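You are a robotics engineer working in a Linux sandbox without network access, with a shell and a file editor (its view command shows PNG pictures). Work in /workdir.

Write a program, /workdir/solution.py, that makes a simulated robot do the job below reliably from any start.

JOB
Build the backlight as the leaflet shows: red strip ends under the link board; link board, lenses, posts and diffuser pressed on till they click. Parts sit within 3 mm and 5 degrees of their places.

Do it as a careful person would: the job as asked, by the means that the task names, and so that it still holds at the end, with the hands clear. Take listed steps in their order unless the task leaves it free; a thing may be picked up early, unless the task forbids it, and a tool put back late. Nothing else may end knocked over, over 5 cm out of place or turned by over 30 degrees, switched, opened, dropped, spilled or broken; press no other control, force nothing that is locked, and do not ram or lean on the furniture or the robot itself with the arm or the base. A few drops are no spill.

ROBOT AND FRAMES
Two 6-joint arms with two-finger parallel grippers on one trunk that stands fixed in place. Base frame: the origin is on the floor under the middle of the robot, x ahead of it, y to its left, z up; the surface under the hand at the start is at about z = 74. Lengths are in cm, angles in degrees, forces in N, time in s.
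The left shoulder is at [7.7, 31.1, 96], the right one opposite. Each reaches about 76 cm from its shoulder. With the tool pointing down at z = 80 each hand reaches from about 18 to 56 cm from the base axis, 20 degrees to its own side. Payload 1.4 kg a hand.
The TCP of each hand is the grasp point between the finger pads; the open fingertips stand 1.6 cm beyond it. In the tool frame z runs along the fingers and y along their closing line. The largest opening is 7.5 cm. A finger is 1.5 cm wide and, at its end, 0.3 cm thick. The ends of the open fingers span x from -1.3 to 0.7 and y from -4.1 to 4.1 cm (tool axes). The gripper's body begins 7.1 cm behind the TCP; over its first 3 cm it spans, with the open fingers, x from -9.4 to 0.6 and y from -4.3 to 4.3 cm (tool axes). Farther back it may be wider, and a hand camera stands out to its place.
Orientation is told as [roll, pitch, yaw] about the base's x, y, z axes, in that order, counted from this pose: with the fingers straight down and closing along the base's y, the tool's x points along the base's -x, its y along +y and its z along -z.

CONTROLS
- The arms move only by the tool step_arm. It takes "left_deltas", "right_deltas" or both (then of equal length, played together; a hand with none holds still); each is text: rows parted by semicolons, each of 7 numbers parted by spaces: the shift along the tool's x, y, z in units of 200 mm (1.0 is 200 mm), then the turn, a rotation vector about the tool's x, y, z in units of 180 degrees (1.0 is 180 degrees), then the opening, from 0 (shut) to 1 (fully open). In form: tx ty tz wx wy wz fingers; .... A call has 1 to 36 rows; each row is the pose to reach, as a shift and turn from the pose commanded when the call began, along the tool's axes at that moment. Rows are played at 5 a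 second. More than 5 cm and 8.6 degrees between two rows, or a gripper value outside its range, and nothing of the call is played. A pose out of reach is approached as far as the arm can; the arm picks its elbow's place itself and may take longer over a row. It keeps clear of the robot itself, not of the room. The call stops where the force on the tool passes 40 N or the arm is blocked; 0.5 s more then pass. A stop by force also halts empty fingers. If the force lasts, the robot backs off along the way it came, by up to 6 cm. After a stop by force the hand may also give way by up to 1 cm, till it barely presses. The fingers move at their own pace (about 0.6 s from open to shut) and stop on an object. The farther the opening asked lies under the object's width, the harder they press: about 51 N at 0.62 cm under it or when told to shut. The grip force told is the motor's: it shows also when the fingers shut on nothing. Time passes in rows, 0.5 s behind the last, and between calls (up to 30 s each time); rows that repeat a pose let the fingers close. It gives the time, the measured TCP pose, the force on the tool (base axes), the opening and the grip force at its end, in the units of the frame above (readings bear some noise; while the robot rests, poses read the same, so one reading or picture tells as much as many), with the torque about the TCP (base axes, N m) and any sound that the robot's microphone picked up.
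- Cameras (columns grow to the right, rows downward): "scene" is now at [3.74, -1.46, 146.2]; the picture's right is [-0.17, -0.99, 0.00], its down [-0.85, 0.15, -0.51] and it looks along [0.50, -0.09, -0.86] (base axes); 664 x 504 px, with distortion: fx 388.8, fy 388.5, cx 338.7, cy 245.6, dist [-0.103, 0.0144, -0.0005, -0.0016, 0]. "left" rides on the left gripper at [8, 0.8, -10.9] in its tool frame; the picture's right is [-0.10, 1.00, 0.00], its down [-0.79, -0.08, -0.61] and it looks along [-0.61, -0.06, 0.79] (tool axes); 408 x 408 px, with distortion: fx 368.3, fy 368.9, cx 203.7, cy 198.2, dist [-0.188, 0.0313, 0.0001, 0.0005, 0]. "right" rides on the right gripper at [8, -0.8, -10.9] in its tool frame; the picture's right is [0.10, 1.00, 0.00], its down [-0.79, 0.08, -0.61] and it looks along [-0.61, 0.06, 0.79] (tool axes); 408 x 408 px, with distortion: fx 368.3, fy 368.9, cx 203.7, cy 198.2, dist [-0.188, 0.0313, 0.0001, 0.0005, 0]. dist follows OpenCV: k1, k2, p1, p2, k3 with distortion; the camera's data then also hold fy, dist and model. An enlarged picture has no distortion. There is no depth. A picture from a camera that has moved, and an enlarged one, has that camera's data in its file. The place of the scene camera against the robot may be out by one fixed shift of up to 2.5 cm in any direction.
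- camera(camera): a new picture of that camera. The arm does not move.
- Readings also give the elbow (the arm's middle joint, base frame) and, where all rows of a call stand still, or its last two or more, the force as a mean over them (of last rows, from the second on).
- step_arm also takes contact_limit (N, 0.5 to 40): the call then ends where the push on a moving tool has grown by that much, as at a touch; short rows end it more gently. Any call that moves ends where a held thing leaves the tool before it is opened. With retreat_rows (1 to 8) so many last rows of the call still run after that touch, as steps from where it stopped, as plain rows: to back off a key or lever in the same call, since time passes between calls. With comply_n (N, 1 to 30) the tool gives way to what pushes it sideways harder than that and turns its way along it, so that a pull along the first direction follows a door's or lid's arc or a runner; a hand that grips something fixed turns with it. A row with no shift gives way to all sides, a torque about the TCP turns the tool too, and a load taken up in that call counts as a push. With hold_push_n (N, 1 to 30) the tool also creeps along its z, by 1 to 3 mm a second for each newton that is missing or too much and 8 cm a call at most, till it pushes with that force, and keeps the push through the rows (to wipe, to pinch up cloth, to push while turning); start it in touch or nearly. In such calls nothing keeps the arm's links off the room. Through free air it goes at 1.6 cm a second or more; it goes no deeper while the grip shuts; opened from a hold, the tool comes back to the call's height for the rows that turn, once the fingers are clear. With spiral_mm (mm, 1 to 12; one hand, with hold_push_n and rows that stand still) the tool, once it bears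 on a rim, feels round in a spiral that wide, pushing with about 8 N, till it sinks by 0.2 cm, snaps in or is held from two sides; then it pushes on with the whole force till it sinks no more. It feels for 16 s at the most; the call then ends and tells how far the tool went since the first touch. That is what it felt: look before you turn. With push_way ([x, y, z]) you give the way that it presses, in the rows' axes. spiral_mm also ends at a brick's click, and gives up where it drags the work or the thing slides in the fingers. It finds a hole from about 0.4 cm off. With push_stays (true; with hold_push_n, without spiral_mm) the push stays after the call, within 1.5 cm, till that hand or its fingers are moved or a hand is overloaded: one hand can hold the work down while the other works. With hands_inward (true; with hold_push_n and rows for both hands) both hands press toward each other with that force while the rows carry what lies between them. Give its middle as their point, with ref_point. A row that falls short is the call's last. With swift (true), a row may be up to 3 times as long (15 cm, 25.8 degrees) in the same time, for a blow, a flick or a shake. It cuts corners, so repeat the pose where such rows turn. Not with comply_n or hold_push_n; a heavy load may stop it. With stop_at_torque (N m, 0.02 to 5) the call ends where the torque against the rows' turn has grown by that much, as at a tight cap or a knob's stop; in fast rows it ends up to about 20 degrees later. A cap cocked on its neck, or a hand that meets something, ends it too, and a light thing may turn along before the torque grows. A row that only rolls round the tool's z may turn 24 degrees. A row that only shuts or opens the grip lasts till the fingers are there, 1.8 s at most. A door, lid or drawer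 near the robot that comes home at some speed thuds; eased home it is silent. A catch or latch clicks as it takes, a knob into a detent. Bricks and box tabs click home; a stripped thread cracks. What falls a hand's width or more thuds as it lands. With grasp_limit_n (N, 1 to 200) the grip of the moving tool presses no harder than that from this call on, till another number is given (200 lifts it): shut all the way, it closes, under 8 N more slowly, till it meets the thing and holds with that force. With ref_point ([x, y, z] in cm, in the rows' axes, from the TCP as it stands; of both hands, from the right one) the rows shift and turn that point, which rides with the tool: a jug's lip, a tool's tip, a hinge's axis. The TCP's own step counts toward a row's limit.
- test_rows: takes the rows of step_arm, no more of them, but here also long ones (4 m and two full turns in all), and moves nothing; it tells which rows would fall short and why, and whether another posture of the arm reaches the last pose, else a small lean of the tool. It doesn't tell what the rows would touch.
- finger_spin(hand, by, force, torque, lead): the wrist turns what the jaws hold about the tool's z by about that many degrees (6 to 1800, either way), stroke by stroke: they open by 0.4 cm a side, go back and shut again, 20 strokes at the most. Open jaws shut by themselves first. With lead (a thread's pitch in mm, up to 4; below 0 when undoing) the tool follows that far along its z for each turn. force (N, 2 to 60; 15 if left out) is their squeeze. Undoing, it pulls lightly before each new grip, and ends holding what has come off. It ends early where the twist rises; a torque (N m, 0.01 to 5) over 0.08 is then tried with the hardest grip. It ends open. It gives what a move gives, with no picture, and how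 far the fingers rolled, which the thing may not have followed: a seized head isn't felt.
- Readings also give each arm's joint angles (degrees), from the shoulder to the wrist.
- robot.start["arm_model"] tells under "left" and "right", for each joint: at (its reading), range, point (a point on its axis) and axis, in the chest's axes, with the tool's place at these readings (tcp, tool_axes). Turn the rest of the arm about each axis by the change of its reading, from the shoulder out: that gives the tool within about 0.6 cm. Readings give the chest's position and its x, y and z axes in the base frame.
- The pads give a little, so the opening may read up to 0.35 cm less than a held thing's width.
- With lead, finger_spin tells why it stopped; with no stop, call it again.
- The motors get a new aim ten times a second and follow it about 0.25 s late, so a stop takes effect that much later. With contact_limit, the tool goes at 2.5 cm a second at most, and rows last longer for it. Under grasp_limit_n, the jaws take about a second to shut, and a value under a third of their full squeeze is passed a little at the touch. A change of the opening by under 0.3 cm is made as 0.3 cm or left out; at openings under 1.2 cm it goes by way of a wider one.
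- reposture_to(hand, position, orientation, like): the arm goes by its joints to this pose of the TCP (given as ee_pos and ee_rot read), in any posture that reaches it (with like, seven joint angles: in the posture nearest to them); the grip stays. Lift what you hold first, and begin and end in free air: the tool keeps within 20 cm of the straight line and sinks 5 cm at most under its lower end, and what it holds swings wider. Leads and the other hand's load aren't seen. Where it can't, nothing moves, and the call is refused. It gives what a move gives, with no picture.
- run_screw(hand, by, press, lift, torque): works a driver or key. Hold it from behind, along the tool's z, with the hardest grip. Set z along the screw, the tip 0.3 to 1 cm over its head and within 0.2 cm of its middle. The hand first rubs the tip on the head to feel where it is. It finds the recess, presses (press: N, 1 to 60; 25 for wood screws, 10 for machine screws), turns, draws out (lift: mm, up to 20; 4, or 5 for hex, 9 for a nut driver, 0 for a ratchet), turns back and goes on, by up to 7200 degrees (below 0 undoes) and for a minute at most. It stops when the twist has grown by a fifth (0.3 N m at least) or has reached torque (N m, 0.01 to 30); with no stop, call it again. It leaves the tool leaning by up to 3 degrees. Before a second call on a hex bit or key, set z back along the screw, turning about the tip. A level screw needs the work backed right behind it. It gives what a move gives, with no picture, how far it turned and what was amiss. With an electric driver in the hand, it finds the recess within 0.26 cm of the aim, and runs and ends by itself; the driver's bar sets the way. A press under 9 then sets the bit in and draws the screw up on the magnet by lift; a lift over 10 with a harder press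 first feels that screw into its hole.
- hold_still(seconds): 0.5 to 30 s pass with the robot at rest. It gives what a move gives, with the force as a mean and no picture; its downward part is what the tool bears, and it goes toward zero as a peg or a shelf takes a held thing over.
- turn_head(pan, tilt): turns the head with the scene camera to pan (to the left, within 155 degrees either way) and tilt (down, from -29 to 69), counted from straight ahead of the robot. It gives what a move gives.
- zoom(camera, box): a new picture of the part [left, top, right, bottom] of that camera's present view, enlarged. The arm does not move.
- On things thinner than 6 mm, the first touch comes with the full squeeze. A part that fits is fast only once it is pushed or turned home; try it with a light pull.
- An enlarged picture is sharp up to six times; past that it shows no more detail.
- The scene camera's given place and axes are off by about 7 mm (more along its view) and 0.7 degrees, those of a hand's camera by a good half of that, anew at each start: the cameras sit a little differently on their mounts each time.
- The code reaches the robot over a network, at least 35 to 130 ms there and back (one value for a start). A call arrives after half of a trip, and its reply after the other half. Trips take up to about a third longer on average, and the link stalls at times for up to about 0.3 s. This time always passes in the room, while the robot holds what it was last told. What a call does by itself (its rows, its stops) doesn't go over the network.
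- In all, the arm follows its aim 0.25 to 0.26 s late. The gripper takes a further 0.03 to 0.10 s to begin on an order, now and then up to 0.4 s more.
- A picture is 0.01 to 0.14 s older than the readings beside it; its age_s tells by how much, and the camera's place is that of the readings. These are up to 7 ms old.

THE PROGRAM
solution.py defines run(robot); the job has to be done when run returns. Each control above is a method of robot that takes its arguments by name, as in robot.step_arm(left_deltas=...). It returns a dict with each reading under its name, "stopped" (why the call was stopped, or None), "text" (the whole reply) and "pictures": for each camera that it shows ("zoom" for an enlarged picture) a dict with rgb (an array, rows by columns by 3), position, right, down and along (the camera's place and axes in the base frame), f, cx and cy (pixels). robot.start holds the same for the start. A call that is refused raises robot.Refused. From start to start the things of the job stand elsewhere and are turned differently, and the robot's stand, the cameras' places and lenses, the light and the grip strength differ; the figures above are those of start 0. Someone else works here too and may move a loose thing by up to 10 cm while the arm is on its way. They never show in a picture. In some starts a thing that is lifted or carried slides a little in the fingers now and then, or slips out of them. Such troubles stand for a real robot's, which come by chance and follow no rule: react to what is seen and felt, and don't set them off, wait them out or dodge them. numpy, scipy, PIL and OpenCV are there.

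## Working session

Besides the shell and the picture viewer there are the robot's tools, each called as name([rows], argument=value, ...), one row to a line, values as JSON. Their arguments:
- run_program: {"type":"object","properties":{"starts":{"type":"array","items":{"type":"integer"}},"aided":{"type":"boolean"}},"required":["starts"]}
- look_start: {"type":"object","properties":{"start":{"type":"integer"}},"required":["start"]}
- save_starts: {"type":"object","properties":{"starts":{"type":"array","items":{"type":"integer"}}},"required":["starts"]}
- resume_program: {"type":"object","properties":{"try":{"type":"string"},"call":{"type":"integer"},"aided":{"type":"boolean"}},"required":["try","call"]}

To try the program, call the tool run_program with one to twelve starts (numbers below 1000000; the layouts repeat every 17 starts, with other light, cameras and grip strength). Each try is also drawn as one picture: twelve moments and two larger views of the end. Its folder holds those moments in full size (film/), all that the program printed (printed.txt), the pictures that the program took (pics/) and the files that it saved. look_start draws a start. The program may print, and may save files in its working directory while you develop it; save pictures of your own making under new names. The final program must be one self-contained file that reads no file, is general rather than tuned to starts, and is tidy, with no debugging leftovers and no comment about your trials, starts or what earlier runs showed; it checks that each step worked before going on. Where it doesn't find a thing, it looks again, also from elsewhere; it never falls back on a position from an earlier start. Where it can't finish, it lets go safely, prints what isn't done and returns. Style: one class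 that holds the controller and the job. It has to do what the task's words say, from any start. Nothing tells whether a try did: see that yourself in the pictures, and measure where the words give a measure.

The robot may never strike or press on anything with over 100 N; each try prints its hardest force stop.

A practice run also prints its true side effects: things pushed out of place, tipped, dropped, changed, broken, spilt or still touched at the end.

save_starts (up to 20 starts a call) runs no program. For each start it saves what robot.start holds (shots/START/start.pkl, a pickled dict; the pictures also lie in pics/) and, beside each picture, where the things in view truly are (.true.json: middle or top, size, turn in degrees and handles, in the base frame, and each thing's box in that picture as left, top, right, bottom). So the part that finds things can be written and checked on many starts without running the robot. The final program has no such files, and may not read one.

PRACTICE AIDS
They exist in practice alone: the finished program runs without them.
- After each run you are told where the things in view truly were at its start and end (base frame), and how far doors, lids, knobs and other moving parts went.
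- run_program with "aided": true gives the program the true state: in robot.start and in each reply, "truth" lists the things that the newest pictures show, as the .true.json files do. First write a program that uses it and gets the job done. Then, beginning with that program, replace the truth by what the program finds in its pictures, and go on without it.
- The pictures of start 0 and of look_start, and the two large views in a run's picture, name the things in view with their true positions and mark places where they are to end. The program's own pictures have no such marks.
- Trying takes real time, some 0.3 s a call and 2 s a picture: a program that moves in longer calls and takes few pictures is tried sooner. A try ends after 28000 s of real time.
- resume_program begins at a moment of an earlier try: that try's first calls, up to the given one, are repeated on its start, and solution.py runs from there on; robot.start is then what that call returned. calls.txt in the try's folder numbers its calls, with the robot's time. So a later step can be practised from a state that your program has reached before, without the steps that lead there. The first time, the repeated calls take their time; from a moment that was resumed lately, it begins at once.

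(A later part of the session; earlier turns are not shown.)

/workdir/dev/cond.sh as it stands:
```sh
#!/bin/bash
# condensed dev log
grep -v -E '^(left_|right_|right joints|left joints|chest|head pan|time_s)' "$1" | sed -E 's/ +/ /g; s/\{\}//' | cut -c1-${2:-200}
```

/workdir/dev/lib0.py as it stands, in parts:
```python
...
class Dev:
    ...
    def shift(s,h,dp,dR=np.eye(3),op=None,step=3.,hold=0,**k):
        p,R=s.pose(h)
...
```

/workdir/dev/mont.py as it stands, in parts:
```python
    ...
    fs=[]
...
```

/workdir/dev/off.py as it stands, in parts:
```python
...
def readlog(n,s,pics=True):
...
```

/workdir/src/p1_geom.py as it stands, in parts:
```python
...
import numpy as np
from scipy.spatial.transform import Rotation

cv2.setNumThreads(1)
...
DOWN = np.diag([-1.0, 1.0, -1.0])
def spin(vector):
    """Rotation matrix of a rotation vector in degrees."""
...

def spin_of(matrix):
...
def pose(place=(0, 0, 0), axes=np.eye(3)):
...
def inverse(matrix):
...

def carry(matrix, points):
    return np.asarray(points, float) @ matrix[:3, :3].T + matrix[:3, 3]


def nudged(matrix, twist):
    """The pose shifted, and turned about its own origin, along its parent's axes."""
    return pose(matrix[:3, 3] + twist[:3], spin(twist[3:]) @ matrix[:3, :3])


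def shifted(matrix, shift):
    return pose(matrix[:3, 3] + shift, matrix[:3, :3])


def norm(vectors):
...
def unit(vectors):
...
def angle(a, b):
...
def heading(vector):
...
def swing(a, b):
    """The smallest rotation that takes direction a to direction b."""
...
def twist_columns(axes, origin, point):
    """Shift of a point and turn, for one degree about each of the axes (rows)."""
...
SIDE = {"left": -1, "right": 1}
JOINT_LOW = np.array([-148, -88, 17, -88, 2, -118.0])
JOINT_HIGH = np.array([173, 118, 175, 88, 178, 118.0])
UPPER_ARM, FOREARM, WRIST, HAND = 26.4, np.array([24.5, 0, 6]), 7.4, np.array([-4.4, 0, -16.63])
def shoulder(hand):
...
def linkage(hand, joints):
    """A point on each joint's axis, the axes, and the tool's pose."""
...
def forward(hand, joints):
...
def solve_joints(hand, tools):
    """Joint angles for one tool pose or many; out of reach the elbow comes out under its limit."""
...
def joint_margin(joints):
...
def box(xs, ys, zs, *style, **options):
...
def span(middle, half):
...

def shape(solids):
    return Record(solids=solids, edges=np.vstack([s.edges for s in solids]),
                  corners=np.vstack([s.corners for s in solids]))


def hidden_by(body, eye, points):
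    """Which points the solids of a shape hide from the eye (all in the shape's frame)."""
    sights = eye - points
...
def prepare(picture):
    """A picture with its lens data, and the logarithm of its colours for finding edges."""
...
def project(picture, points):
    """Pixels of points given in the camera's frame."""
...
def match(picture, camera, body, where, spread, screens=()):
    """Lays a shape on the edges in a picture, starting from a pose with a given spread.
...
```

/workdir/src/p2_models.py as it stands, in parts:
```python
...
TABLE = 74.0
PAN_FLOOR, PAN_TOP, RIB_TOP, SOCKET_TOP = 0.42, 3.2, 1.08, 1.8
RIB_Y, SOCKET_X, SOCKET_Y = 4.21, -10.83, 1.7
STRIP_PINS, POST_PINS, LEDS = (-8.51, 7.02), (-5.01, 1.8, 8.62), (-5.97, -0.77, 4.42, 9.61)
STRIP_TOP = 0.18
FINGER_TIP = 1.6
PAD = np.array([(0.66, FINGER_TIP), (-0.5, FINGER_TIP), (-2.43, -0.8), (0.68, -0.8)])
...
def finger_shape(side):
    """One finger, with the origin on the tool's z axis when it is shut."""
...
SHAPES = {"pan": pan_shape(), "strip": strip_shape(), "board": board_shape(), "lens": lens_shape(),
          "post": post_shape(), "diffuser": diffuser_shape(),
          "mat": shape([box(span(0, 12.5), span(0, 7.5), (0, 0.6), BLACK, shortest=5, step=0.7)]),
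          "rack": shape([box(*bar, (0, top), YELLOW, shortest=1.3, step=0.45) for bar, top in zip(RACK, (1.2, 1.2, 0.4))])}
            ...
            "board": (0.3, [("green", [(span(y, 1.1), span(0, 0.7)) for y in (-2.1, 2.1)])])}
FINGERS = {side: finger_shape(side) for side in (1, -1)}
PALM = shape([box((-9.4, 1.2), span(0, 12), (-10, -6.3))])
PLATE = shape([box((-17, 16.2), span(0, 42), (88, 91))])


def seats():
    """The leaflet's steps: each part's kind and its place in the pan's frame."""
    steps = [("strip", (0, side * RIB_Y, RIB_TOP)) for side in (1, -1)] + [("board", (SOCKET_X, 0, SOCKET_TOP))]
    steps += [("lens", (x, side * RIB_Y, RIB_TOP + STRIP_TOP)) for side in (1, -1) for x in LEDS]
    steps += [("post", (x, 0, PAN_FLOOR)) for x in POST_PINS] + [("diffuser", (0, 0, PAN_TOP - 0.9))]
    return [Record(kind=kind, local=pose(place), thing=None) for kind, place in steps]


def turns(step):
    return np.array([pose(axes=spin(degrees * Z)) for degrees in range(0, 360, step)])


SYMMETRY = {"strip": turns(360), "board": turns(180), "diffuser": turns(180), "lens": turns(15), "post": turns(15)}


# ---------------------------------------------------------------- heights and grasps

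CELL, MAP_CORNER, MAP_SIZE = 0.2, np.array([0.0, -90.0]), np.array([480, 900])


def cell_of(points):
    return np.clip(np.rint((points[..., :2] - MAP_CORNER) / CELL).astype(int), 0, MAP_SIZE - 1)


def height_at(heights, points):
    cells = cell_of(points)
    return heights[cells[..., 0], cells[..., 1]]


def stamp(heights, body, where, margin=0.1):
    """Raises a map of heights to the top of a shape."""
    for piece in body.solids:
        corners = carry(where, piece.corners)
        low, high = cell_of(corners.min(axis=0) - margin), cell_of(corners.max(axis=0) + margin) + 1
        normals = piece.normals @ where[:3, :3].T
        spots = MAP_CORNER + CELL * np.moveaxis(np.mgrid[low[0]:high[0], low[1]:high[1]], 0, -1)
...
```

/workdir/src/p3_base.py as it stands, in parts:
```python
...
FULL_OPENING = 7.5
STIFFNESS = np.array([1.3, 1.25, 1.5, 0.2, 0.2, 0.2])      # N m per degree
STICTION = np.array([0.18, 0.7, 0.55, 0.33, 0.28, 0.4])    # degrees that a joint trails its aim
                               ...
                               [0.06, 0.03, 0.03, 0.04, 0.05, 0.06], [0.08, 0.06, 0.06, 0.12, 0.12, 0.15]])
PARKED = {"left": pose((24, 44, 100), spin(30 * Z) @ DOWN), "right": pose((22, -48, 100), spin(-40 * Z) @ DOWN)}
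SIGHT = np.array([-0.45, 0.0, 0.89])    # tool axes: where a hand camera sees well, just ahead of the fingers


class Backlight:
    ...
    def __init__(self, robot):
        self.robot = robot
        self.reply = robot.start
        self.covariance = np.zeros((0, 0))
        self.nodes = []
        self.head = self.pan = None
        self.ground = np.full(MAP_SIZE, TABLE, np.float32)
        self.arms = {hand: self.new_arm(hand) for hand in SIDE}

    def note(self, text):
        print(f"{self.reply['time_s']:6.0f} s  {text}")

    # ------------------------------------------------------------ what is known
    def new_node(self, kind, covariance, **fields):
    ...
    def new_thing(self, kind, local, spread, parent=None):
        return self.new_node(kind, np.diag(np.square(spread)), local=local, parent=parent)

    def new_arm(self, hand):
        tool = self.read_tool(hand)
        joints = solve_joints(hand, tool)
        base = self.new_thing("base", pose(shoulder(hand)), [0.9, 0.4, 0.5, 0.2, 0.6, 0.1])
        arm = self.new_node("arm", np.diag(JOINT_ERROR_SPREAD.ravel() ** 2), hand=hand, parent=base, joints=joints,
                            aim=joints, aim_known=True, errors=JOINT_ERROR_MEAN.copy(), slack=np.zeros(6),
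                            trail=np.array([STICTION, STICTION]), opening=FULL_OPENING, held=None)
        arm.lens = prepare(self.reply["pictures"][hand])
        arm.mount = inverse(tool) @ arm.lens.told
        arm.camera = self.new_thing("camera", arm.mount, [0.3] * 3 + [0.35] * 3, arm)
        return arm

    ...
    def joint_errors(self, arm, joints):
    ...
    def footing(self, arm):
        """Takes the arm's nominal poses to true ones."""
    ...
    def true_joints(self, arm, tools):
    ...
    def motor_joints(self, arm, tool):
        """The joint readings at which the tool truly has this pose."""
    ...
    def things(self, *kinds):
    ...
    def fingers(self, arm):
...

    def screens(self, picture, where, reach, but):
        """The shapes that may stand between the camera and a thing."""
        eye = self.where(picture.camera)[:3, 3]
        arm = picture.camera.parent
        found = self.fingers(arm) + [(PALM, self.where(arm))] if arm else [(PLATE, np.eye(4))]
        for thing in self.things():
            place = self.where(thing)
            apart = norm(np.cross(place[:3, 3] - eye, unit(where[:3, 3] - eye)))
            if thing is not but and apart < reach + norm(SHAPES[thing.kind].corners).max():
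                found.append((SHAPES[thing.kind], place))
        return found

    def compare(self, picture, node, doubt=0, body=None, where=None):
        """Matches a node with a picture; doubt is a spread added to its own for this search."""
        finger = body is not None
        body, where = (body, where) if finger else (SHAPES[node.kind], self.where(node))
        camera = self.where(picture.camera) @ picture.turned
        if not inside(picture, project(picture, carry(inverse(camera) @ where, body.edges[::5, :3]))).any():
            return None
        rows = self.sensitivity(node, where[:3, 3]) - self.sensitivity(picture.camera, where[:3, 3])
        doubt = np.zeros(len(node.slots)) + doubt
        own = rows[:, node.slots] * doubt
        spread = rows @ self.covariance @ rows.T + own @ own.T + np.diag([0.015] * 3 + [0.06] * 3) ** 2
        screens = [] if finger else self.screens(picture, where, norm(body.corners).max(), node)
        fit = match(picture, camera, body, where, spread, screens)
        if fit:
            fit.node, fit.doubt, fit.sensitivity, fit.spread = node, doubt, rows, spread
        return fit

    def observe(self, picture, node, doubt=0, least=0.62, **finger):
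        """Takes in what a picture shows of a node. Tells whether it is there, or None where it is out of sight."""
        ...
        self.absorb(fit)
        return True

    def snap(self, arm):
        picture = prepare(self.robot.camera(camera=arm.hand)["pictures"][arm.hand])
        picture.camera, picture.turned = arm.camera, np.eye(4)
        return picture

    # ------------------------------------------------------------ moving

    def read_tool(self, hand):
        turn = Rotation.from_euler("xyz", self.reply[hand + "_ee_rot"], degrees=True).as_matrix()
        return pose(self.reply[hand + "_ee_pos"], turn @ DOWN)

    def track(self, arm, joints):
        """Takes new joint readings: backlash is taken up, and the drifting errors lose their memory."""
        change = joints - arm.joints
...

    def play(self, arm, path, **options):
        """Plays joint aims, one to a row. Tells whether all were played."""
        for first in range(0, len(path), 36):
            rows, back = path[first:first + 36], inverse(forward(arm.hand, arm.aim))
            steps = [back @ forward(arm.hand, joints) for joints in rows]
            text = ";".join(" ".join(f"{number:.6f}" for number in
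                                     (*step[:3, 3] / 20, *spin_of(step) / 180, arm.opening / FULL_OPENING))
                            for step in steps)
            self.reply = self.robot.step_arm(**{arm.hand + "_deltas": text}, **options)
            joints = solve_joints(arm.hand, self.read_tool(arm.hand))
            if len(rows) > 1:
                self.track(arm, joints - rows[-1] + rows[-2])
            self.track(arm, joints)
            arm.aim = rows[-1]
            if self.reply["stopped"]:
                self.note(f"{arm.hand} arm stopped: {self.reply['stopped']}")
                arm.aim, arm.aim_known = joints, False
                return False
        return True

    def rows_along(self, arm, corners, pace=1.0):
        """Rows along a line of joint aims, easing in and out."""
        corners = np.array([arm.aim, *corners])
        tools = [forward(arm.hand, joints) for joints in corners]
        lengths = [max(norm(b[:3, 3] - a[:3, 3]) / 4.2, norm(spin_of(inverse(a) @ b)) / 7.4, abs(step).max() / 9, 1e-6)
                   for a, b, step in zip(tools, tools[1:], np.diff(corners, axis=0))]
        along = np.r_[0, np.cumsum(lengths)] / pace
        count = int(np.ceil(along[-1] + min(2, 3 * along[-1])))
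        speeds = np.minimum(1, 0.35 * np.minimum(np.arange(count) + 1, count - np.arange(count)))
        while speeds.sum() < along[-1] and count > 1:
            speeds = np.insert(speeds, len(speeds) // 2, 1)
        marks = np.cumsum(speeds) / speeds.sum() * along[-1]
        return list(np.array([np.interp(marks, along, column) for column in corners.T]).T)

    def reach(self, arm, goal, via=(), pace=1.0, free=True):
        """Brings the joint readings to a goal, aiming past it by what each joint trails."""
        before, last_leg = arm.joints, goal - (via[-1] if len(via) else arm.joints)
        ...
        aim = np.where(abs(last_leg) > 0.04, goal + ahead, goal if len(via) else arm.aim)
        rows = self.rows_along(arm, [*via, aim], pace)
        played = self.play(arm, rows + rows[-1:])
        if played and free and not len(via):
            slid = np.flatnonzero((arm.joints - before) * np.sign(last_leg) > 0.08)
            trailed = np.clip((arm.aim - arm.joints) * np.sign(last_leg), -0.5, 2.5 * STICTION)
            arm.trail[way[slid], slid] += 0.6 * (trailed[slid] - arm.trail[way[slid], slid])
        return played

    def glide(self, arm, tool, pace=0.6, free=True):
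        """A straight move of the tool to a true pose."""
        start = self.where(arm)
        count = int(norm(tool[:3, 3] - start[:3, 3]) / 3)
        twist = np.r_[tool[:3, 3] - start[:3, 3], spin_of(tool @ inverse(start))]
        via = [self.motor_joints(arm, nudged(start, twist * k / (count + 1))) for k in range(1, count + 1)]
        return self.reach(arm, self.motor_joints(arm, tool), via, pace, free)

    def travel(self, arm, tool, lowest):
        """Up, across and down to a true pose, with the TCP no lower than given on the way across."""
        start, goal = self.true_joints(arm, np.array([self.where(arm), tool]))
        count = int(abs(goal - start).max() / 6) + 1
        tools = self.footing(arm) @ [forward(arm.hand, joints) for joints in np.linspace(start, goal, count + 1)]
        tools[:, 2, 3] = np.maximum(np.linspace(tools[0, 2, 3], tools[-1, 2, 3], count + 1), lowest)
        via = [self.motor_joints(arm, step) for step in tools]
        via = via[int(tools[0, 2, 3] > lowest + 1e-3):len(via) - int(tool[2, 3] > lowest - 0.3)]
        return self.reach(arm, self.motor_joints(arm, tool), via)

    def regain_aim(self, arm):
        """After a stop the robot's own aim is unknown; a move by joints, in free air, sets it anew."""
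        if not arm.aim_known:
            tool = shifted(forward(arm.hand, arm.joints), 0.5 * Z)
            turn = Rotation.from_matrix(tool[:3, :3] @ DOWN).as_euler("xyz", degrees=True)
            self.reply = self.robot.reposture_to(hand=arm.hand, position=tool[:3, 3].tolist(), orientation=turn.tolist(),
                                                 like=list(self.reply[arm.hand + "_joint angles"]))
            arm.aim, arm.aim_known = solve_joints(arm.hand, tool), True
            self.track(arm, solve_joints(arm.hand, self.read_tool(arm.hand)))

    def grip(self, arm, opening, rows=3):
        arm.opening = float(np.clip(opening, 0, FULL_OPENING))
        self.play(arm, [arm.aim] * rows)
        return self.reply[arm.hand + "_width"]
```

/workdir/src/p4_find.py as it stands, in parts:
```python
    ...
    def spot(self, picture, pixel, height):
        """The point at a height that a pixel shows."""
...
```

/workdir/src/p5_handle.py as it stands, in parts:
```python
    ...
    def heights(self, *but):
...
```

View /tmp/a.png

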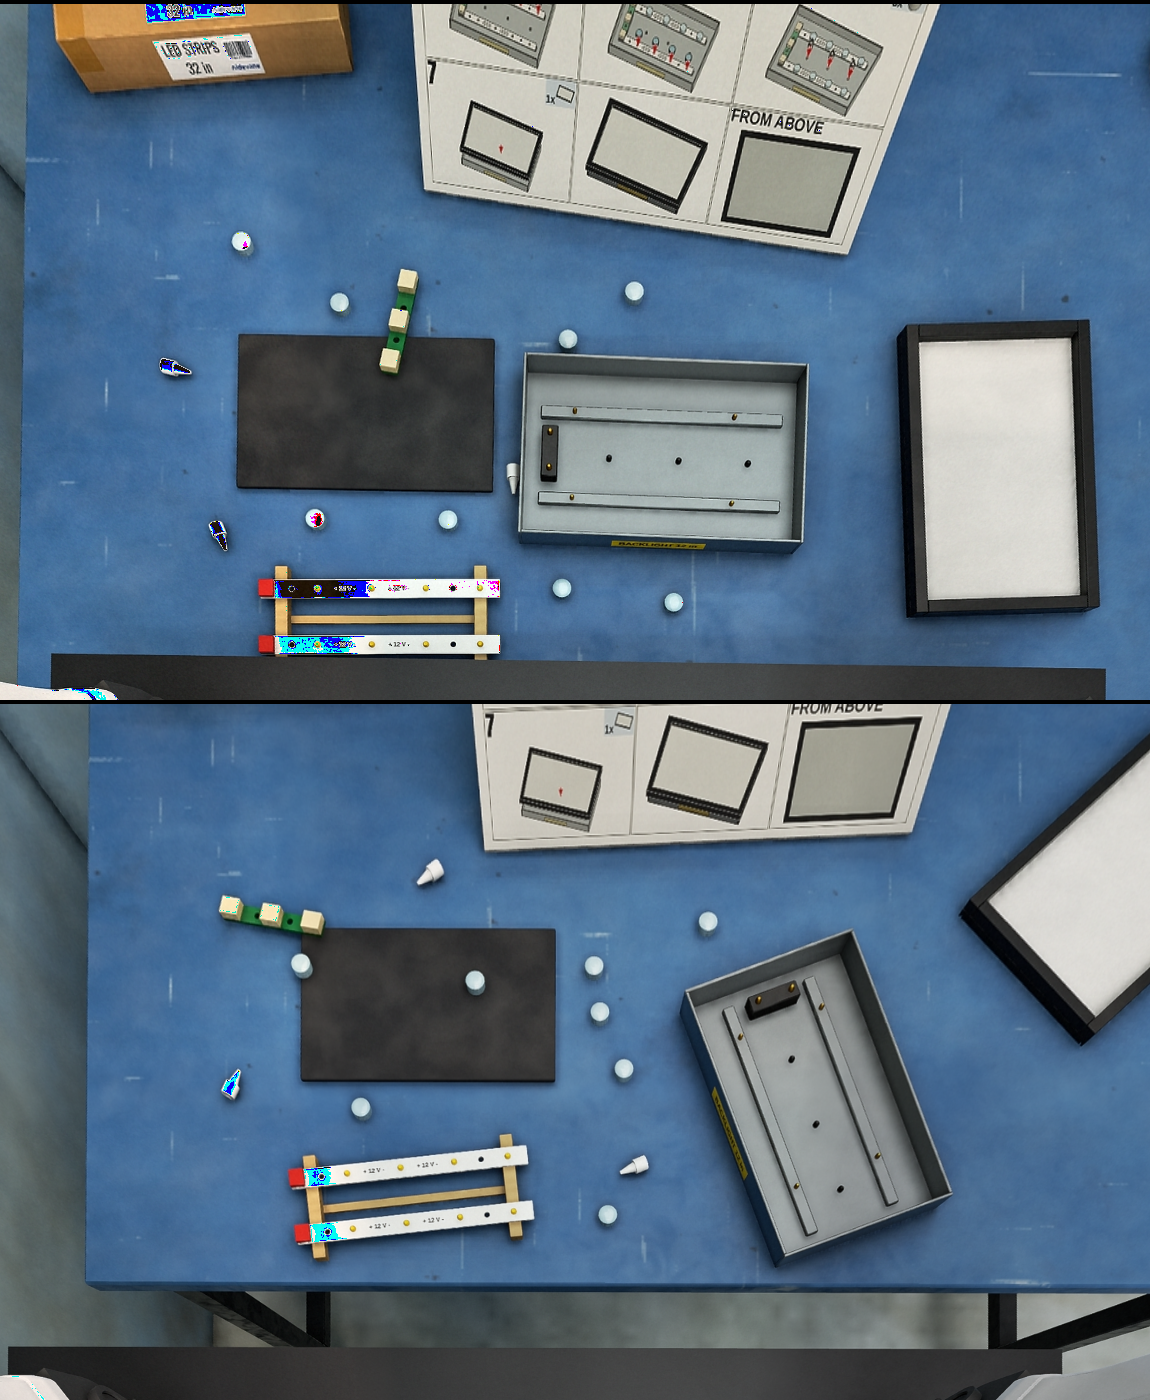

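```bash
cd /workdir/dev; cat > /tmp/q.py <<'EOF'
import sys;sys.path.insert(0,'/workdir/dev')
from off import *
L=readlog(10,0,False);seen=set()
for name,k,r in L:
    if name not in seen or r.get('heard'):
        seen.add(name);print(name,[x for x in r if not x.startswith(('left','right'))],r.get('heard'))
print(len(L),L[-1][2].get('time_s'))
EOF
python3 /tmp/q.py; ./cond.sh ../runs/010_start0/dev.txt 170 | grep -E "PICK|SEAT|push|FINAL|shut|inhand" | head -60
```

```text
start ['stopped', 'text', 'time_s', 'chest position', 'chest axes', 'head pan, tilt', 'truth', 'pictures', 'arm_model'] None
step_arm ['stopped', 'text', 'time_s', 'chest position', 'chest axes', 'head pan, tilt', 'truth', 'pictures'] None
turn_head ['stopped', 'text', 'time_s', 'chest position', 'chest axes', 'head pan, tilt', 'truth', 'pictures'] None
camera ['stopped', 'text', 'taken', 'truth', 'pictures'] None
zoom ['stopped', 'text', '2.19 times; it has an f, cx and cy of its own', 'truth', 'pictures'] None
step_arm ['stopped', 'text', 'time_s', 'chest position', 'chest axes', 'head pan, tilt', 'heard', 'truth', 'pictures'] snap
step_arm ['stopped', 'text', 'time_s', 'chest position', 'chest axes', 'head pan, tilt', 'heard', 'truth', 'pictures'] snap
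152 198.8
PICK strip left [32.3 11. 75.25] joints [ 24.39 25.7 126.44 23.44 78.7 -65.09] hold [-6.88 0. 1.33] lean 12
 shut 25 t50 F [0.2, 0.2, 2.4] w 1.68 50.5 lag [ 0.12 0.44 0.47 -0.54 -0.36 -0.39]  
 inhand [-0.07 -0.02 0.01 -0.97 -0.37 -0.31]
SEAT [50.93 73.08 38.31 58.82 95.33 34.94]
 push 4 38 t63 F [1.1, -1.6, 7.1] w 1.68 51.2 lag [0. 2.57 0.52 0.72 0.2 0.07]  
 FINAL [ 0.08 -0.04 -0.02 -0.16 -0.2 -0.12]
PICK strip left [37.69 11.01 75.25] joints [ 11.92 31.8 117.76 25.71 66.23 -76.97] hold [-9.04 0. 1.36] lean 24
 shut 51 t78 F [0.1, 0.0, 2.1] w 1.71 50.6 lag [-0.18 1. 0.07 -0.17 -0.31 0.31]  
 inhand [ 0.22 0. 0.1 -0. 0.16 0. ]
PICK lens right [33.17 -3.1 73.96] joints [44.49 48.03 89.95 42.15 89.84 1.86] hold [ 0.01 -0.02 1.77] lean 0
 shut 61 t94 F [1.1, -0.2, 3.7] w 1.68 50.8 lag [ 0.34 0.05 0.8 -0.34 0.32 0.31]  
 inhand [ 0.02 0.01 -0.04 -0.35 -0.74 0. ]
SEAT [29.74 44.57 93.54 43.23 89.94 -1.68]
 push 4 74 t106 F [-0.3, 1.2, 6.0] w 1.67 51.7 lag [ 0.24 1.75 0.78 -0.97 -0.1 0.13]  
 push 8 75 t107 F [0.4, 0.9, 11.6] w 1.67 50.9 lag [ 0.03 2.74 1.31 -1.8 -0.11 0.02] {'heard': 'snap'} 
 push 14 76 t109 F [0.4, 1.0, 18.2] w 1.67 51.3 lag [ 0.07 4.44 2.03 -3.25 -0.14 -0.05]  
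 push 20 77 t111 F [-1.1, 0.3, 26.0] w 1.67 50.9 lag [-0. 5.92 3.01 -5.02 -0.28 -0.07]  
 push 28 78 t112 F [-0.5, 0.6, 31.3] w 1.67 51.0 lag [ 0.07 7.52 3.7 -6.91 -0.28 -0.04]  
 FINAL [-0.01 -0.05 0.06 0.47 -0.26 0. ]
PICK lens right [43.81 14.01 73.95] joints [49.6 71.66 43.77 40.89 91.02 3.48] hold [0.18 0.23 1.9 ] lean 24
 shut 91 t127 F [0.3, -0.6, 4.3] w 1.64 51.2 lag [ 0.49 0.23 1.37 -0.83 0.13 0.3 ]  
 inhand [ 0.35 0.01 0.34 -0.25 -1.51 0.05]
SEAT [ 24.32 33.74 112.33 12.15 90.51 1.51]
 push 4 107 t142 F [-1.4, -0.3, 7.5] w 1.64 51.7 lag [ 0.21 1.67 1.11 1.55 -0.02 0.11] {'heard': 'snap'} 
 push 8 108 t144 F [-1.2, 0.0, 12.1] w 1.64 51.3 lag [-0. 3.07 1.85 2.58 -0.13 0.02]  
 push 14 109 t146 F [-1.8, -0.7, 20.1] w 1.64 51.0 lag [ 0.07 4.82 2.92 4.03 -0.13 0.02]  
 push 20 110 t148 F [-3.3, -1.2, 26.6] w 1.64 50.7 lag [-0. 6.18 4.03 5.11 -0.25 0.04]  
 push 28 111 t150 F [-4.0, -1.2, 33.5] w 1.64 51.3 lag [ 0.05 8.6 5.38 6.24 -0.31 0.12]  
 FINAL [ 0. -0.01 0.07 0.49 -0.4 -0.01]
PICK diffuser right [ 43.4 -49.91 74. ] joints [-35.17 32.46 116.23 31.92 90.31 86.07] hold [ 0.02 -8.32 2.85] lean 0
 shut 124 t167 F [0.5, -1.1, 3.0] w 1.15 51.2 lag [ 0.36 0.11 0.31 0.07 -0.46 -0.3 ]  
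 inhand [ 0.08 -0. 0.04 0. 0.16 0. ]
SEAT [ 4.44 37.53 100.78 42.25 90.03 19.65]
 push 4 140 t182 F [-0.5, -0.3, 7.2] w 1.15 51.4 lag [ 0.24 1.48 0.79 -0.84 0.56 0.16]  
 push 8 141 t184 F [-1.1, 1.2, 11.6] w 1.15 50.8 lag [ 0.23 2.64 1.52 -1.92 0.94 0.16]  
 push 14 142 t186 F [-3.0, 0.6, 18.0] w 1.15 51.2 lag [ 0.23 4.04 2.14 -3.03 1.71 0.27]  
 push 20 143 t188 F [-1.2, 0.3, 23.9] w 1.15 51.8 lag [ 0.06 5.57 3.12 -4.76 1.78 -0.04]  
 push 28 144 t190 F [-2.5, -0.3, 31.4] w 1.15 51.1 lag [ 0.05 7.25 3.67 -6.43 2.36 0.09]  
 FINAL [ 0. 0. 0. -0. 0. -0.]
```

```bash
cd /workdir; cp -r src /tmp/src_old; python3 - <<'EOF'
import re
p='src/p1_geom.py';s=open(p).read()
s=s.replace('''from scipy.spatial.transform import Rotation
''','''from scipy.optimize import linprog
from scipy.spatial.transform import Rotation
''')
s=s.replace('''def shape(solids):
    return Record(solids=solids, edges=np.vstack([s.edges for s in solids]),
                  corners=np.vstack([s.corners for s in solids]))
''','''def shape(solids):
    """Solids taken together: their edges and corners, points all over them, their middle and their reach."""
    edges, corners = np.vstack([s.edges for s in solids]), np.vstack([s.corners for s in solids])
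    points = np.vstack([corners, edges[:, :3], edges[::3, :3] * (0.5, 0.5, 1)])
    return Record(solids=solids, edges=edges, corners=corners, points=points, middle=corners.mean(axis=0),
                  radius=norm(corners).max())
''')
s=s.replace('''def carry(matrix, points):
    return np.asarray(points, float) @ matrix[:3, :3].T + matrix[:3, 3]
''','''def carry(matrix, points):
    return np.asarray(points, float) @ matrix[:3, :3].T + matrix[:3, 3]


def carry_each(matrices, points):
    return points @ np.swapaxes(matrices[..., :3, :3], -1, -2) + matrices[..., None, :3, 3]
''')
s=s.replace('''def shifted(matrix, shift):
    return pose(matrix[:3, 3] + shift, matrix[:3, :3])
''','''def twist_to(goal, start):
    return np.r_[goal[:3, 3] - start[:3, 3], spin_of(goal @ inverse(start))]


def shifted(matrices, shifts):
    moved = np.array(matrices)
    moved[..., :3, 3] += shifts
    return moved
''')
open(p,'w').write(s)

p='src/p2_models.py';s=open(p).read()
s=s[:s.index('FINGERS = {side')]
s+='''FINGERS = {side: finger_shape(side) for side in (1, -1)}
PALM = shape([box((-9.4, 1.2), span(0, 12), (-10, -6.3))])
GRIPPER = shape([box((-10, 1.2), span(0, 6.4), (-25, -6.6)), box((1, 10), span(0, 3), (-14, -9))])
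LIMBS = [shape([box(span(0, 5.5), span(0, 5.5), (-5, length + 5))]) for length in (UPPER_ARM, norm(FOREARM), WRIST)]
PLATE = shape([box((-17, 16.2), span(0, 42), (88, 91))])


def seats():
    """The leaflet's steps: each part's kind and its place in the pan's frame."""
    steps = [("strip", (0, side * RIB_Y, RIB_TOP)) for side in (1, -1)] + [("board", (SOCKET_X, 0, SOCKET_TOP))]
    steps += [("lens", (x, side * RIB_Y, RIB_TOP + STRIP_TOP)) for side in (1, -1) for x in LEDS]
    steps += [("post", (x, 0, PAN_FLOOR)) for x in POST_PINS] + [("diffuser", (0, 0, PAN_TOP - 0.9))]
    return [Record(kind=kind, local=pose(place), thing=None) for kind, place in steps]


def turns(step):
    return np.array([pose(axes=spin(degrees * Z)) for degrees in range(0, 360, step)])


SYMMETRY = {"strip": turns(360), "board": turns(180), "diffuser": turns(180), "lens": turns(15), "post": turns(15)}
ROUND = {"lens": (0.9, 0.82, 1.05), "post": (0.65, 1.22, 2.7)}    # radius, height of the cylinder, whole height
# From what tilt a part that is let go falls safely upright, onto its side, or upside down.
SAFE_TILT = {"strip": (45, 0, 0), "board": (42, 15, 0), "diffuser": (5, 0, 0), "lens": (36, 10, 10), "post": (24, 13, 0)}


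# ---------------------------------------------------------------- heights

CELL, MAP_CORNER, MAP_SIZE = 0.2, np.array([0.0, -90.0]), np.array([480, 900])


def cell_of(points):
    return np.clip(np.rint((points[..., :2] - MAP_CORNER) / CELL).astype(int), 0, MAP_SIZE - 1)


def height_at(heights, points):
    cells = cell_of(points)
    return heights[cells[..., 0], cells[..., 1]]


def stamp(heights, body, where, margin=0.1):
    """Raises a map of heights to the top of a shape."""
    for piece in body.solids:
        corners = carry(where, piece.corners)
        low, high = cell_of(corners.min(axis=0) - margin), cell_of(corners.max(axis=0) + margin) + 1
        normals = piece.normals @ where[:3, :3].T
        spots = MAP_CORNER + CELL * np.moveaxis(np.mgrid[low[0]:high[0], low[1]:high[1]], 0, -1)
        room = piece.offsets + normals @ where[:3, 3] + margin * norm(normals[:, :2]) - spots @ normals[:, :2].T
        rise = np.where(abs(normals[:, 2]) < 1e-6, 1e-6, normals[:, 2])
        top = np.minimum((room / rise)[..., rise > 0].min(axis=-1), corners[:, 2].max())
        patch = heights[low[0]:high[0], low[1]:high[1]]
        patch[:] = np.where(top >= (room / rise)[..., rise < 0].max(axis=-1), np.maximum(patch, top), patch)
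    return heights


def clearance(heights, tools, points):
    """How far points that ride with each tool pose stay above the heights."""
    spots = carry_each(tools, points)
    return (spots[..., 2] - height_at(heights, spots)).min(axis=-1)


def settle(body, where, heights):
    """Lowers a shape onto the heights and lets it tip, with its middle kept over one spot."""
    for _ in range(3):
        middle = carry(where, body.middle)
        points = carry(where, body.points) - middle
        needs = height_at(heights, middle + points) - points[:, 2]
        level, *slope = linprog((1, 0, 0), -np.c_[np.ones(len(points)), points[:, :2]], -needs,
                                bounds=[(None, None), (-0.3, 0.3), (-0.3, 0.3)]).x
        axes = swing(Z, np.array([-slope[0], -slope[1], 1])) @ where[:3, :3]
        where = pose((*middle[:2], level) - axes @ body.middle, axes)
        if norm(slope) < 0.15:
            break
    return where


# ---------------------------------------------------------------- grasps

def finger_points(opening, closed=None):
    """Points round both fingers, with room to spare that grows away from their tips."""
    points = []
    for back in (0, 0.3, 0.7, 1.2, 1.8, 2.4, 3.3, 4.3, 5.5, 7, 8.7):
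        spare = 0.1 * back
        outer = opening / 2 + np.interp(back, (0, 2.4, 8.7), (0.35, 0.85, 3.0)) + spare
        points += [(x, side * y, FINGER_TIP - back) for side in (1, -1)
                   for x in np.linspace(0.67 + spare, -0.5 - 0.8 * back - spare, 4)
                   for y in np.linspace((closed or opening) / 2 + 0.15, outer, 3)]
    return np.array(points)


BODY_POINTS = np.array([*itertools.product(np.linspace(-10, 1.2, 9), np.linspace(-5, 5, 9), (-6.6,)),
                        *itertools.product(np.linspace(2, 9.8, 5), np.linspace(-2.8, 2.8, 5), (-9.2, -12.8)),
                        *itertools.product((-10, -4, 1.2), (-6.4, 0, 6.4), (-10, -13, -16, -19, -22))])


def hand_points(opening, closed=None):
    return np.vstack([finger_points(opening, closed), BODY_POINTS])


def hits_plate(tools, points):
    """Whether points that ride with each tool pose come near the plate that the arms stand on."""
    x, y, z = np.moveaxis(carry_each(tools, points), -1, 0)
    return ((x < 16.9) & (abs(y) < 43.5) & (abs(z - 90) < 4)).any(axis=-1)


def leaning_pad(lean):
    """A tool that closes along y and leans about it, with the lowest part of its pads at the origin."""
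    axes = spin(-lean * Y) @ DOWN
    mix = np.stack(np.meshgrid(np.linspace(0, 1, 41), np.linspace(0, 1, 41)), -1).reshape(-1, 2, 1)
    flat = ((PAD[0] + mix[:, 0] * (PAD[1] - PAD[0])) * (1 - mix[:, 1])
            + (PAD[3] + mix[:, 0] * (PAD[2] - PAD[3])) * mix[:, 1])
    spots = np.insert(flat, 1, 0, axis=1) @ axes.T
    lowest = spots[:, 2].min()
    return pose((-np.average(spots[:, 0], weights=np.maximum(lowest + 0.5 - spots[:, 2], 0)), 0, -lowest), axes)


LEANING_PADS = np.array([leaning_pad(lean) for lean in range(-48, 79, 6)])


def handles(kind, where):
    """Where a part can be pinched, in its own frame.

    Each handle is the point for the lowest part of the pads, the closing line, the way
    up, the width, how far above the point the pads may stay, and a cost.
    """
    up = where[2, :3]
    if kind in ROUND:
        radius, height, whole = ROUND[kind]
        level = unit(np.cross(up, Z) + 1e-6 * X)
        if abs(up[2]) > 0.7:
            point, up = (0.17 * Z, Z) if up[2] > 0 else ((height + 0.05) * Z, -Z)
            return [(point, spin(degrees * Z) @ level, up, 2 * radius, 0.22, 0) for degrees in range(0, 180, 15)]
        side = np.cross(Z, level)
        return [(height / 2 * Z - (radius - 0.17) * up, level, up, 2 * radius, 0.18, 0),
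                (whole / 2 * Z - (radius - 0.17) * side, Z, side, whole, 0.1, 5)]
    if kind == "strip":
        return ([((x, 0, -0.37), Y, Z, 1.8, 0.4, (x / 4) ** 2) for x in np.arange(-7.5, 8, 1.5)]
                + [((-10.76, y, 0.27), X, Z, 1.28, 0.06, 8 + 4 * abs(y)) for y in (0, -0.35, 0.35)])
    if kind == "board":
        side = X * np.sign(up[0] + 1e-6)
        return [handle for y in (0, -4.18, 4.18) for handle in
                [((0, y, 0.15), X, Z, 1.6, 0.25, abs(y)), ((0, y, 0.55) - 0.6 * side, Z, side, 1.1, 0.25, 2 + abs(y))]
                + [((x, y, 0.4), Y, Z, 1.72, 0.12, 3 + abs(y) + 4 * abs(x)) for x in (0, -0.35, 0.35)]]
    return ([((x, y, 1.25), Y, Z, 1.16, 0.2, abs(x) / 3) for x in (0, -4, 4, -8, 8) for y in (-8.32, 8.32)]
            + [((x, y, 1.25), X, Z, 1.16, 0.2, 2 + abs(y) / 3) for y in (0, -4, 4) for x in (-13.32, 13.32)])


def grasps(kind, where, heights):
    """All tool poses that can pinch a part among the heights round it."""
    found, all_heights = [], stamp(heights.copy(), SHAPES[kind], where)
    for point, line, up, width, slack, cost in handles(kind, where):
        slant = abs(where[2, :3] @ line)
        if slant > 0.3:
            continue
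        tools = np.concatenate([where @ pose(point, np.array([np.cross(way, up), way, up]).T) @ LEANING_PADS
                                for way in (line, -line)])
        tools = tools[(tools[:, 2, 2] < -0.6) & (clearance(all_heights, tools, BODY_POINTS) > 0.3)]
        for extra, squeeze in ((1.4, 0), (0.8, 1), (0.45, 3)):
            rises = np.maximum(0.02 - clearance(heights, tools, finger_points(width + extra, width)), 0)
            fits = rises <= slack
            found += [Record(hold=inverse(where) @ shifted(tool, rise * Z), width=width, opening=width + extra,
                             cost=cost + squeeze + 3 * rise + 6 * slant, thin=rise > 0.25)
                      for tool, rise in zip(tools[fits], rises[fits])]
            tools = tools[~fits]
    return found


def poises(kind, hold, opening):
    """Ways to set a held part down at the origin of a level top: the tool's pose, the part's pose at rest, a cost."""
    body, found = SHAPES[kind], []
    for lean in range(-36, 49, 6):
        part = pose(axes=spin(-lean * Y) @ DOWN) @ inverse(hold)
        up = part[2, :3]
        stable = [Z, unit(up * (1, kind in ROUND, 0) + 1e-6 * X), -Z]
        for flips, (way, limit) in enumerate(zip(stable, SAFE_TILT[kind])):
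            tilt = angle(up, way)
            if tilt >= limit:
                continue
            corners = carry(part, body.corners)
            foot = corners[corners[:, 2].argmin()]
            rest = pose(foot, swing(part[:3, :3] @ way, Z)) @ pose(-foot) @ part
            lowest = min(foot[2], carry(part @ hold, hand_points(opening))[:, 2].min() - 0.03)
            rest[2, 3] += lowest - carry(rest, body.corners)[:, 2].min()
            middle = carry(rest, body.middle)
            fall = carry(part, body.middle)[2] - middle[2]
            if fall < 0.75:
                origin = pose((-middle[0], -middle[1], -lowest))
                found.append(Record(tool=origin @ part @ hold, rest=origin @ rest, flips=flips,
                                    cost=16 * flips + 3 * (tilt / limit) ** 2 + 6 * max(fall, 0)))
    return sorted(found, key=lambda poise: poise.cost)


def strain(hand, joints, tools):
    """A cost for each posture: infinite out of reach, high near a joint's limit or at a steep lean."""
    margin = joint_margin(joints)
    cost = (np.degrees(np.arccos(np.clip(-tools[..., 2, 2], -1, 1))) / 22) ** 2 + (joints[..., 5] / 90) ** 2
    cost += 12 / np.maximum(margin + 1, 0.1) + (np.maximum(joints[..., 0] - 50, 0) / 12) ** 2
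    return np.where((margin > 1.5) & (joints[..., 0] < 75) & (SIDE[hand] * tools[..., 1, 3] < 24), cost, np.inf)
'''
open(p,'w').write(s)
EOF
```

```text
(no output)
```

```bash
cd /workdir; python3 - <<'EOF'
p='src/p3_base.py';s=open(p).read()
def rep(a,b):
    global s
    assert s.count(a)==1,(s.count(a),a)
    s=s.replace(a,b)
rep('''PARKED = {"left": pose((24, 44, 100), spin(30 * Z) @ DOWN), "right": pose((22, -48, 100), spin(-40 * Z) @ DOWN)}
SIGHT = np.array([-0.45, 0.0, 0.89])    # tool axes: where a hand camera sees well, just ahead of the fingers
''','''PARKED = {"left": pose((24, 44, 100), spin(30 * Z) @ DOWN), "right": pose((18, -55, 100), spin(-60 * Z) @ DOWN)}
ASIDE = {"left": np.array([38, 30, 92.0]), "right": np.array([36, -50, 92.0])}    # where a hand waits with a part
CLEAR_SPOT = np.array([38.0, 0.0, 0.0])    # a path that would meet something is bent toward this spot
CRUISE, APPROACH = TABLE + 6, 4.6          # lowest height on the way across; height of the first look over a goal
SIGHT = np.array([-0.45, 0.0, 0.89])       # tool axes: where a hand camera sees well, just ahead of the fingers
TILES = [[u, v, u + 224, v + 170] for v in (100, 250) for u in (30, 235, 440)]    # of the scene camera's view
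''')
rep('''        self.covariance = np.zeros((0, 0))
        self.nodes = []
        self.head = self.pan = None
        self.ground = np.full(MAP_SIZE, TABLE, np.float32)
        self.arms = {hand: self.new_arm(hand) for hand in SIDE}

    def note(self, text):
        print(f"{self.reply['time_s']:6.0f} s  {text}")
''','''        self.clicks = 0
        self.covariance = np.zeros((0, 0))
        self.nodes = []
        self.head = self.pan = None
        self.ground = np.full(MAP_SIZE, TABLE, np.float32)
        self.arms = {hand: self.new_arm(hand) for hand in SIDE}
        self.seats = seats()
        self.setbacks = []
        self.up_to_date = False

    def note(self, text):
        print(f"{self.reply['time_s']:4.0f} s  {text}")

    def call(self, control, **arguments):
        """Calls a control of the robot, keeps its readings and listens for clicks."""
        try:
            reply = getattr(self.robot, control)(**arguments)
        except self.robot.Refused as refusal:
            raise RuntimeError(f"{control} was refused: {refusal}") from refusal
        self.clicks += any(sound in str(reply.get("heard")) for sound in ("snap", "click"))
        if "left_ee_pos" in reply:
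            self.reply = reply
        return reply
''')
rep('''        return self.new_node(kind, np.diag(np.square(spread)), local=local, parent=parent)
''','''        return self.new_node(kind, np.diag(np.square(spread)), local=local, parent=parent)
''')
rep('''opening=FULL_OPENING, held=None)
        arm.lens = prepare(self.reply["pictures"][hand])
''','''opening=FULL_OPENING, grasp=None)
        arm.lens = prepare(self.robot.start["pictures"][hand])
''')
a=s.index('    def screens(self');b=s.index('    def compare(self')
s=s[:a]+'''    def robot_shapes(self, camera):
        """The shapes of the robot that may hide something from a camera."""
        if camera is not self.head:
            return self.fingers(camera.parent) + [(PALM, self.where(camera.parent))]
        found = [(PLATE, np.eye(4))]
        for arm in self.arms.values():
            points = carry(self.footing(arm), linkage(arm.hand, arm.joints)[0])
            found += [(limb, pose(a, swing(Z, b - a))) for limb, a, b in zip(LIMBS, points[1:], points[2:])]
            found += self.fingers(arm) + [(GRIPPER, self.where(arm))]
        return found

    def screens(self, picture, node):
        """The shapes that may stand between the camera and a thing."""
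        eye, found = self.where(picture.camera)[:3, 3], self.robot_shapes(picture.camera)
        sight = unit(self.where(node)[:3, 3] - eye)
        for thing in self.things():
            body, where = SHAPES[thing.kind], self.where(thing)
            if thing is not node and norm(np.cross(where[:3, 3] - eye, sight)) < body.radius + SHAPES[node.kind].radius:
                found.append((body, where))
        return found

'''+s[b:]
rep('''        screens = [] if finger else self.screens(picture, where, norm(body.corners).max(), node)
        fit = match(picture, camera, body, where, spread, screens)
''','''        fit = match(picture, camera, body, where, spread, [] if finger else self.screens(picture, node))
''')
a=s.index('    def snap(self');b=s.index('    # ------------------------------------------------------------ moving')
s=s[:a]+'''    def snap(self, arm, point=None, half=95):
        """A picture of a hand's camera: its whole view, or enlarged round a point."""
        if point is None:
            picture = self.call("camera", camera=arm.hand)["pictures"][arm.hand]
        else:
            pixel = project(arm.lens, carry(inverse(self.where(arm.camera)), point))
            pixel = np.clip(pixel, half, arm.lens.size - 1 - half).astype(int).tolist()
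            box_ = [middle + side * half for side in (-1, 1) for middle in pixel]
            picture = self.call("zoom", camera=arm.hand, box=box_)["pictures"]["zoom"]
        picture = prepare(picture)
        picture.camera, picture.turned = arm.camera, np.eye(4)
        return picture

    def take_in(self, picture, *but):
        """Observes the things in a picture, the large ones first. Gives those that were seen."""
        order = sorted(self.things(), key=lambda thing: (thing is not self.pan, -SHAPES[thing.kind].radius))
        return [thing for thing in order if thing not in but and self.observe(picture, thing)]

'''+s[b:]
a=s.index('    def play(self');b=s.index('    def rows_along(self')
s=s[:a]+'''    def play(self, arm, path):
        """Plays joint aims, one to a row."""
        for first in range(0, len(path), 36):
            rows, back = path[first:first + 36], inverse(forward(arm.hand, arm.aim))
            steps = [back @ forward(arm.hand, joints) for joints in rows]
            numbers = [(*step[:3, 3] / 20, *spin_of(step) / 180, arm.opening / FULL_OPENING) for step in steps]
            text = ";".join(" ".join(f"{number:.6f}" for number in row) for row in numbers)
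            stop = self.call("step_arm", **{arm.hand + "_deltas": text})["stopped"]
            joints = solve_joints(arm.hand, self.read_tool(arm.hand))
            if len(rows) > 1:
                self.track(arm, joints - rows[-1] + rows[-2])
            self.track(arm, joints)
            arm.aim = rows[-1]
            if stop:
                arm.aim, arm.aim_known = joints, False
                raise RuntimeError(f"the {arm.hand} arm stopped: {stop}")

'''+s[b:]
rep('''        rows = self.rows_along(arm, [*via, aim], pace)
        played = self.play(arm, rows + rows[-1:])
        if played and free and not len(via):
''','''        rows = self.rows_along(arm, np.clip([*via, aim], JOINT_LOW + 0.3, JOINT_HIGH - 0.3), pace)
        self.play(arm, rows + rows[-1:])
        if free and not len(via):
''')
rep('''(trailed[slid] - arm.trail[way[slid], slid])
        return played
''','''(trailed[slid] - arm.trail[way[slid], slid])
''')
a=s.index('    def glide(self')
s=s[:a]+'''    def glide(self, arm, tool, pace=0.6, free=True):
        """A straight move of the tool to a true pose."""
        start = self.where(arm)
        twist = twist_to(tool, start)
        count = int(norm(twist[:3]) / 3)
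        via = [self.motor_joints(arm, nudged(start, twist * k / (count + 1))) for k in range(1, count + 1)]
        self.reach(arm, self.motor_joints(arm, tool), via, pace, free)

    def bulk(self, arm):
        """Points round a hand and what it holds, in the tool's frame."""
        if not arm.grasp:
            return hand_points(arm.opening)
        thing = arm.grasp.thing
        return np.vstack([hand_points(arm.grasp.width), carry(thing.local, SHAPES[thing.kind].points)])

    def travel(self, arm, tool):
        """Up, across and down to a true pose, round the robot's plate and the tall things."""
        self.regain_aim(arm)
        start, goal = self.true_joints(arm, np.array([self.where(arm), tool]))
        count, points = int(abs(goal - start).max() / 6) + 1, self.bulk(arm)
        if norm(twist_to(tool, self.where(arm)) * (1, 1, 0, 0.2, 0.2, 0.2)) < 2:
            return self.glide(arm, tool)
        tools = self.footing(arm) @ [forward(arm.hand, joints) for joints in np.linspace(start, goal, count + 1)]
        tools[:, 2, 3] = np.linspace(tools[0, 2, 3], tools[-1, 2, 3], count + 1)
        lifts = np.maximum(CRUISE - carry_each(tools, points)[..., 2].min(axis=1), 0)
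        tools[:, 2, 3] += lifts
        ways, bends = unit((CLEAR_SPOT - tools[:, :3, 3]) * (1, 0.5, 0)), np.zeros(count + 1)
        for _ in range(14):
            bent = shifted(tools, ways * bends[:, None])
            bends[1:-1] += (hits_plate(bent, points) | (clearance(self.ground, bent, points) < 0))[1:-1]
        bends[1:-1] = np.max([bends[1:-1] + 1.5 * (bends[1:-1] > 0), bends[:-2] - 1, bends[2:] - 1], axis=0)
        via = [self.motor_joints(arm, step) for step in shifted(tools, ways * bends[:, None])]
        return self.reach(arm, self.motor_joints(arm, tool), via[int(lifts[0] < 0.3):len(via) - int(lifts[-1] < 0.3)])

    def park(self, arm):
        """Takes a hand out of the way of the other one and of the scene camera."""
        now, goal = self.where(arm), PARKED[arm.hand]
        if arm.grasp:
            turn = heading(ASIDE[arm.hand] - shoulder(arm.hand)) - SIDE[arm.hand] * arm.joints[0]
            goal = pose(ASIDE[arm.hand], spin(turn * Z) @ now[:3, :3])
        if norm(goal[:3, 3] - now[:3, 3]) > 4:
            self.travel(arm, goal)

    def go(self, arm, tool):
        """Travels to a true pose, with the other hand out of the way."""
        for other in self.arms.values():
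            if other is not arm:
                self.park(other)
        self.travel(arm, tool)

    def regain_aim(self, arm):
        """After a stop the robot's own aim is unknown; a move by joints, in free air, sets it anew."""
        if not arm.aim_known:
            joints = np.clip(arm.joints, JOINT_LOW + 2, JOINT_HIGH - 2)
            tool = shifted(forward(arm.hand, joints), 0.5 * Z)
            turn = Rotation.from_matrix(tool[:3, :3] @ DOWN).as_euler("xyz", degrees=True)
            self.call("reposture_to", hand=arm.hand, position=tool[:3, 3].tolist(), orientation=turn.tolist(),
                      like=list(self.reply[arm.hand + "_joint angles"]))
            arm.aim, arm.aim_known = solve_joints(arm.hand, tool), True
            self.track(arm, solve_joints(arm.hand, self.read_tool(arm.hand)))

    def grip(self, arm, opening, rows=4):
        arm.opening = float(np.clip(opening, 0, FULL_OPENING))
        self.play(arm, [arm.aim] * rows)
        return self.reply[arm.hand + "_width"]

    def levers(self, arm, point):
        points, axes, _ = linkage(arm.hand, arm.joints + self.joint_errors(arm, arm.joints))
        return twist_columns(axes, carry(self.footing(arm), points), point)

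    def trim(self, arm, point, shift, turn):
        """A small level shift of a point and a turn about the vertical, by the wrist alone."""
        rows = self.levers(arm, point)[[0, 1, 5], 3:] * [[1], [1], [0.1]]
        change = np.linalg.solve(rows.T @ rows + 1e-4 * np.eye(3), rows.T @ (shift[0], shift[1], 0.1 * turn))
        self.reach(arm, arm.joints + np.r_[0, 0, 0, change])

    def loaded(self, arm, force):
        """How far the soft joints must aim past their places for the fingertips to press down with a force."""
        lever = self.levers(arm, carry(self.where(arm), 1.3 * Z))[2]
        bends = -force * lever * 180 / np.pi / 100 / STIFFNESS
        return bends + np.clip(bends, -STICTION, STICTION)

    def push(self, arm, force, rows=3):
        path = self.rows_along(arm, [arm.joints + self.loaded(arm, force)], 0.5)
        self.play(arm, path + path[-1:] * rows)
'''
open(p,'w').write(s)
EOF
grep -n "SimpleNamespace" src/*.py; python3 -c "
from types import SimpleNamespace as R
import numpy as np
a=R(x=np.zeros(3));b=R(x=np.zeros(3))
try: print(a in [b,a])
except Exception as e: print('E',e)"
```

```text
src/p1_geom.py:6:from types import SimpleNamespace as Record
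E The truth value of an array with more than one element is ambiguous. Use a.any() or a.all()
```

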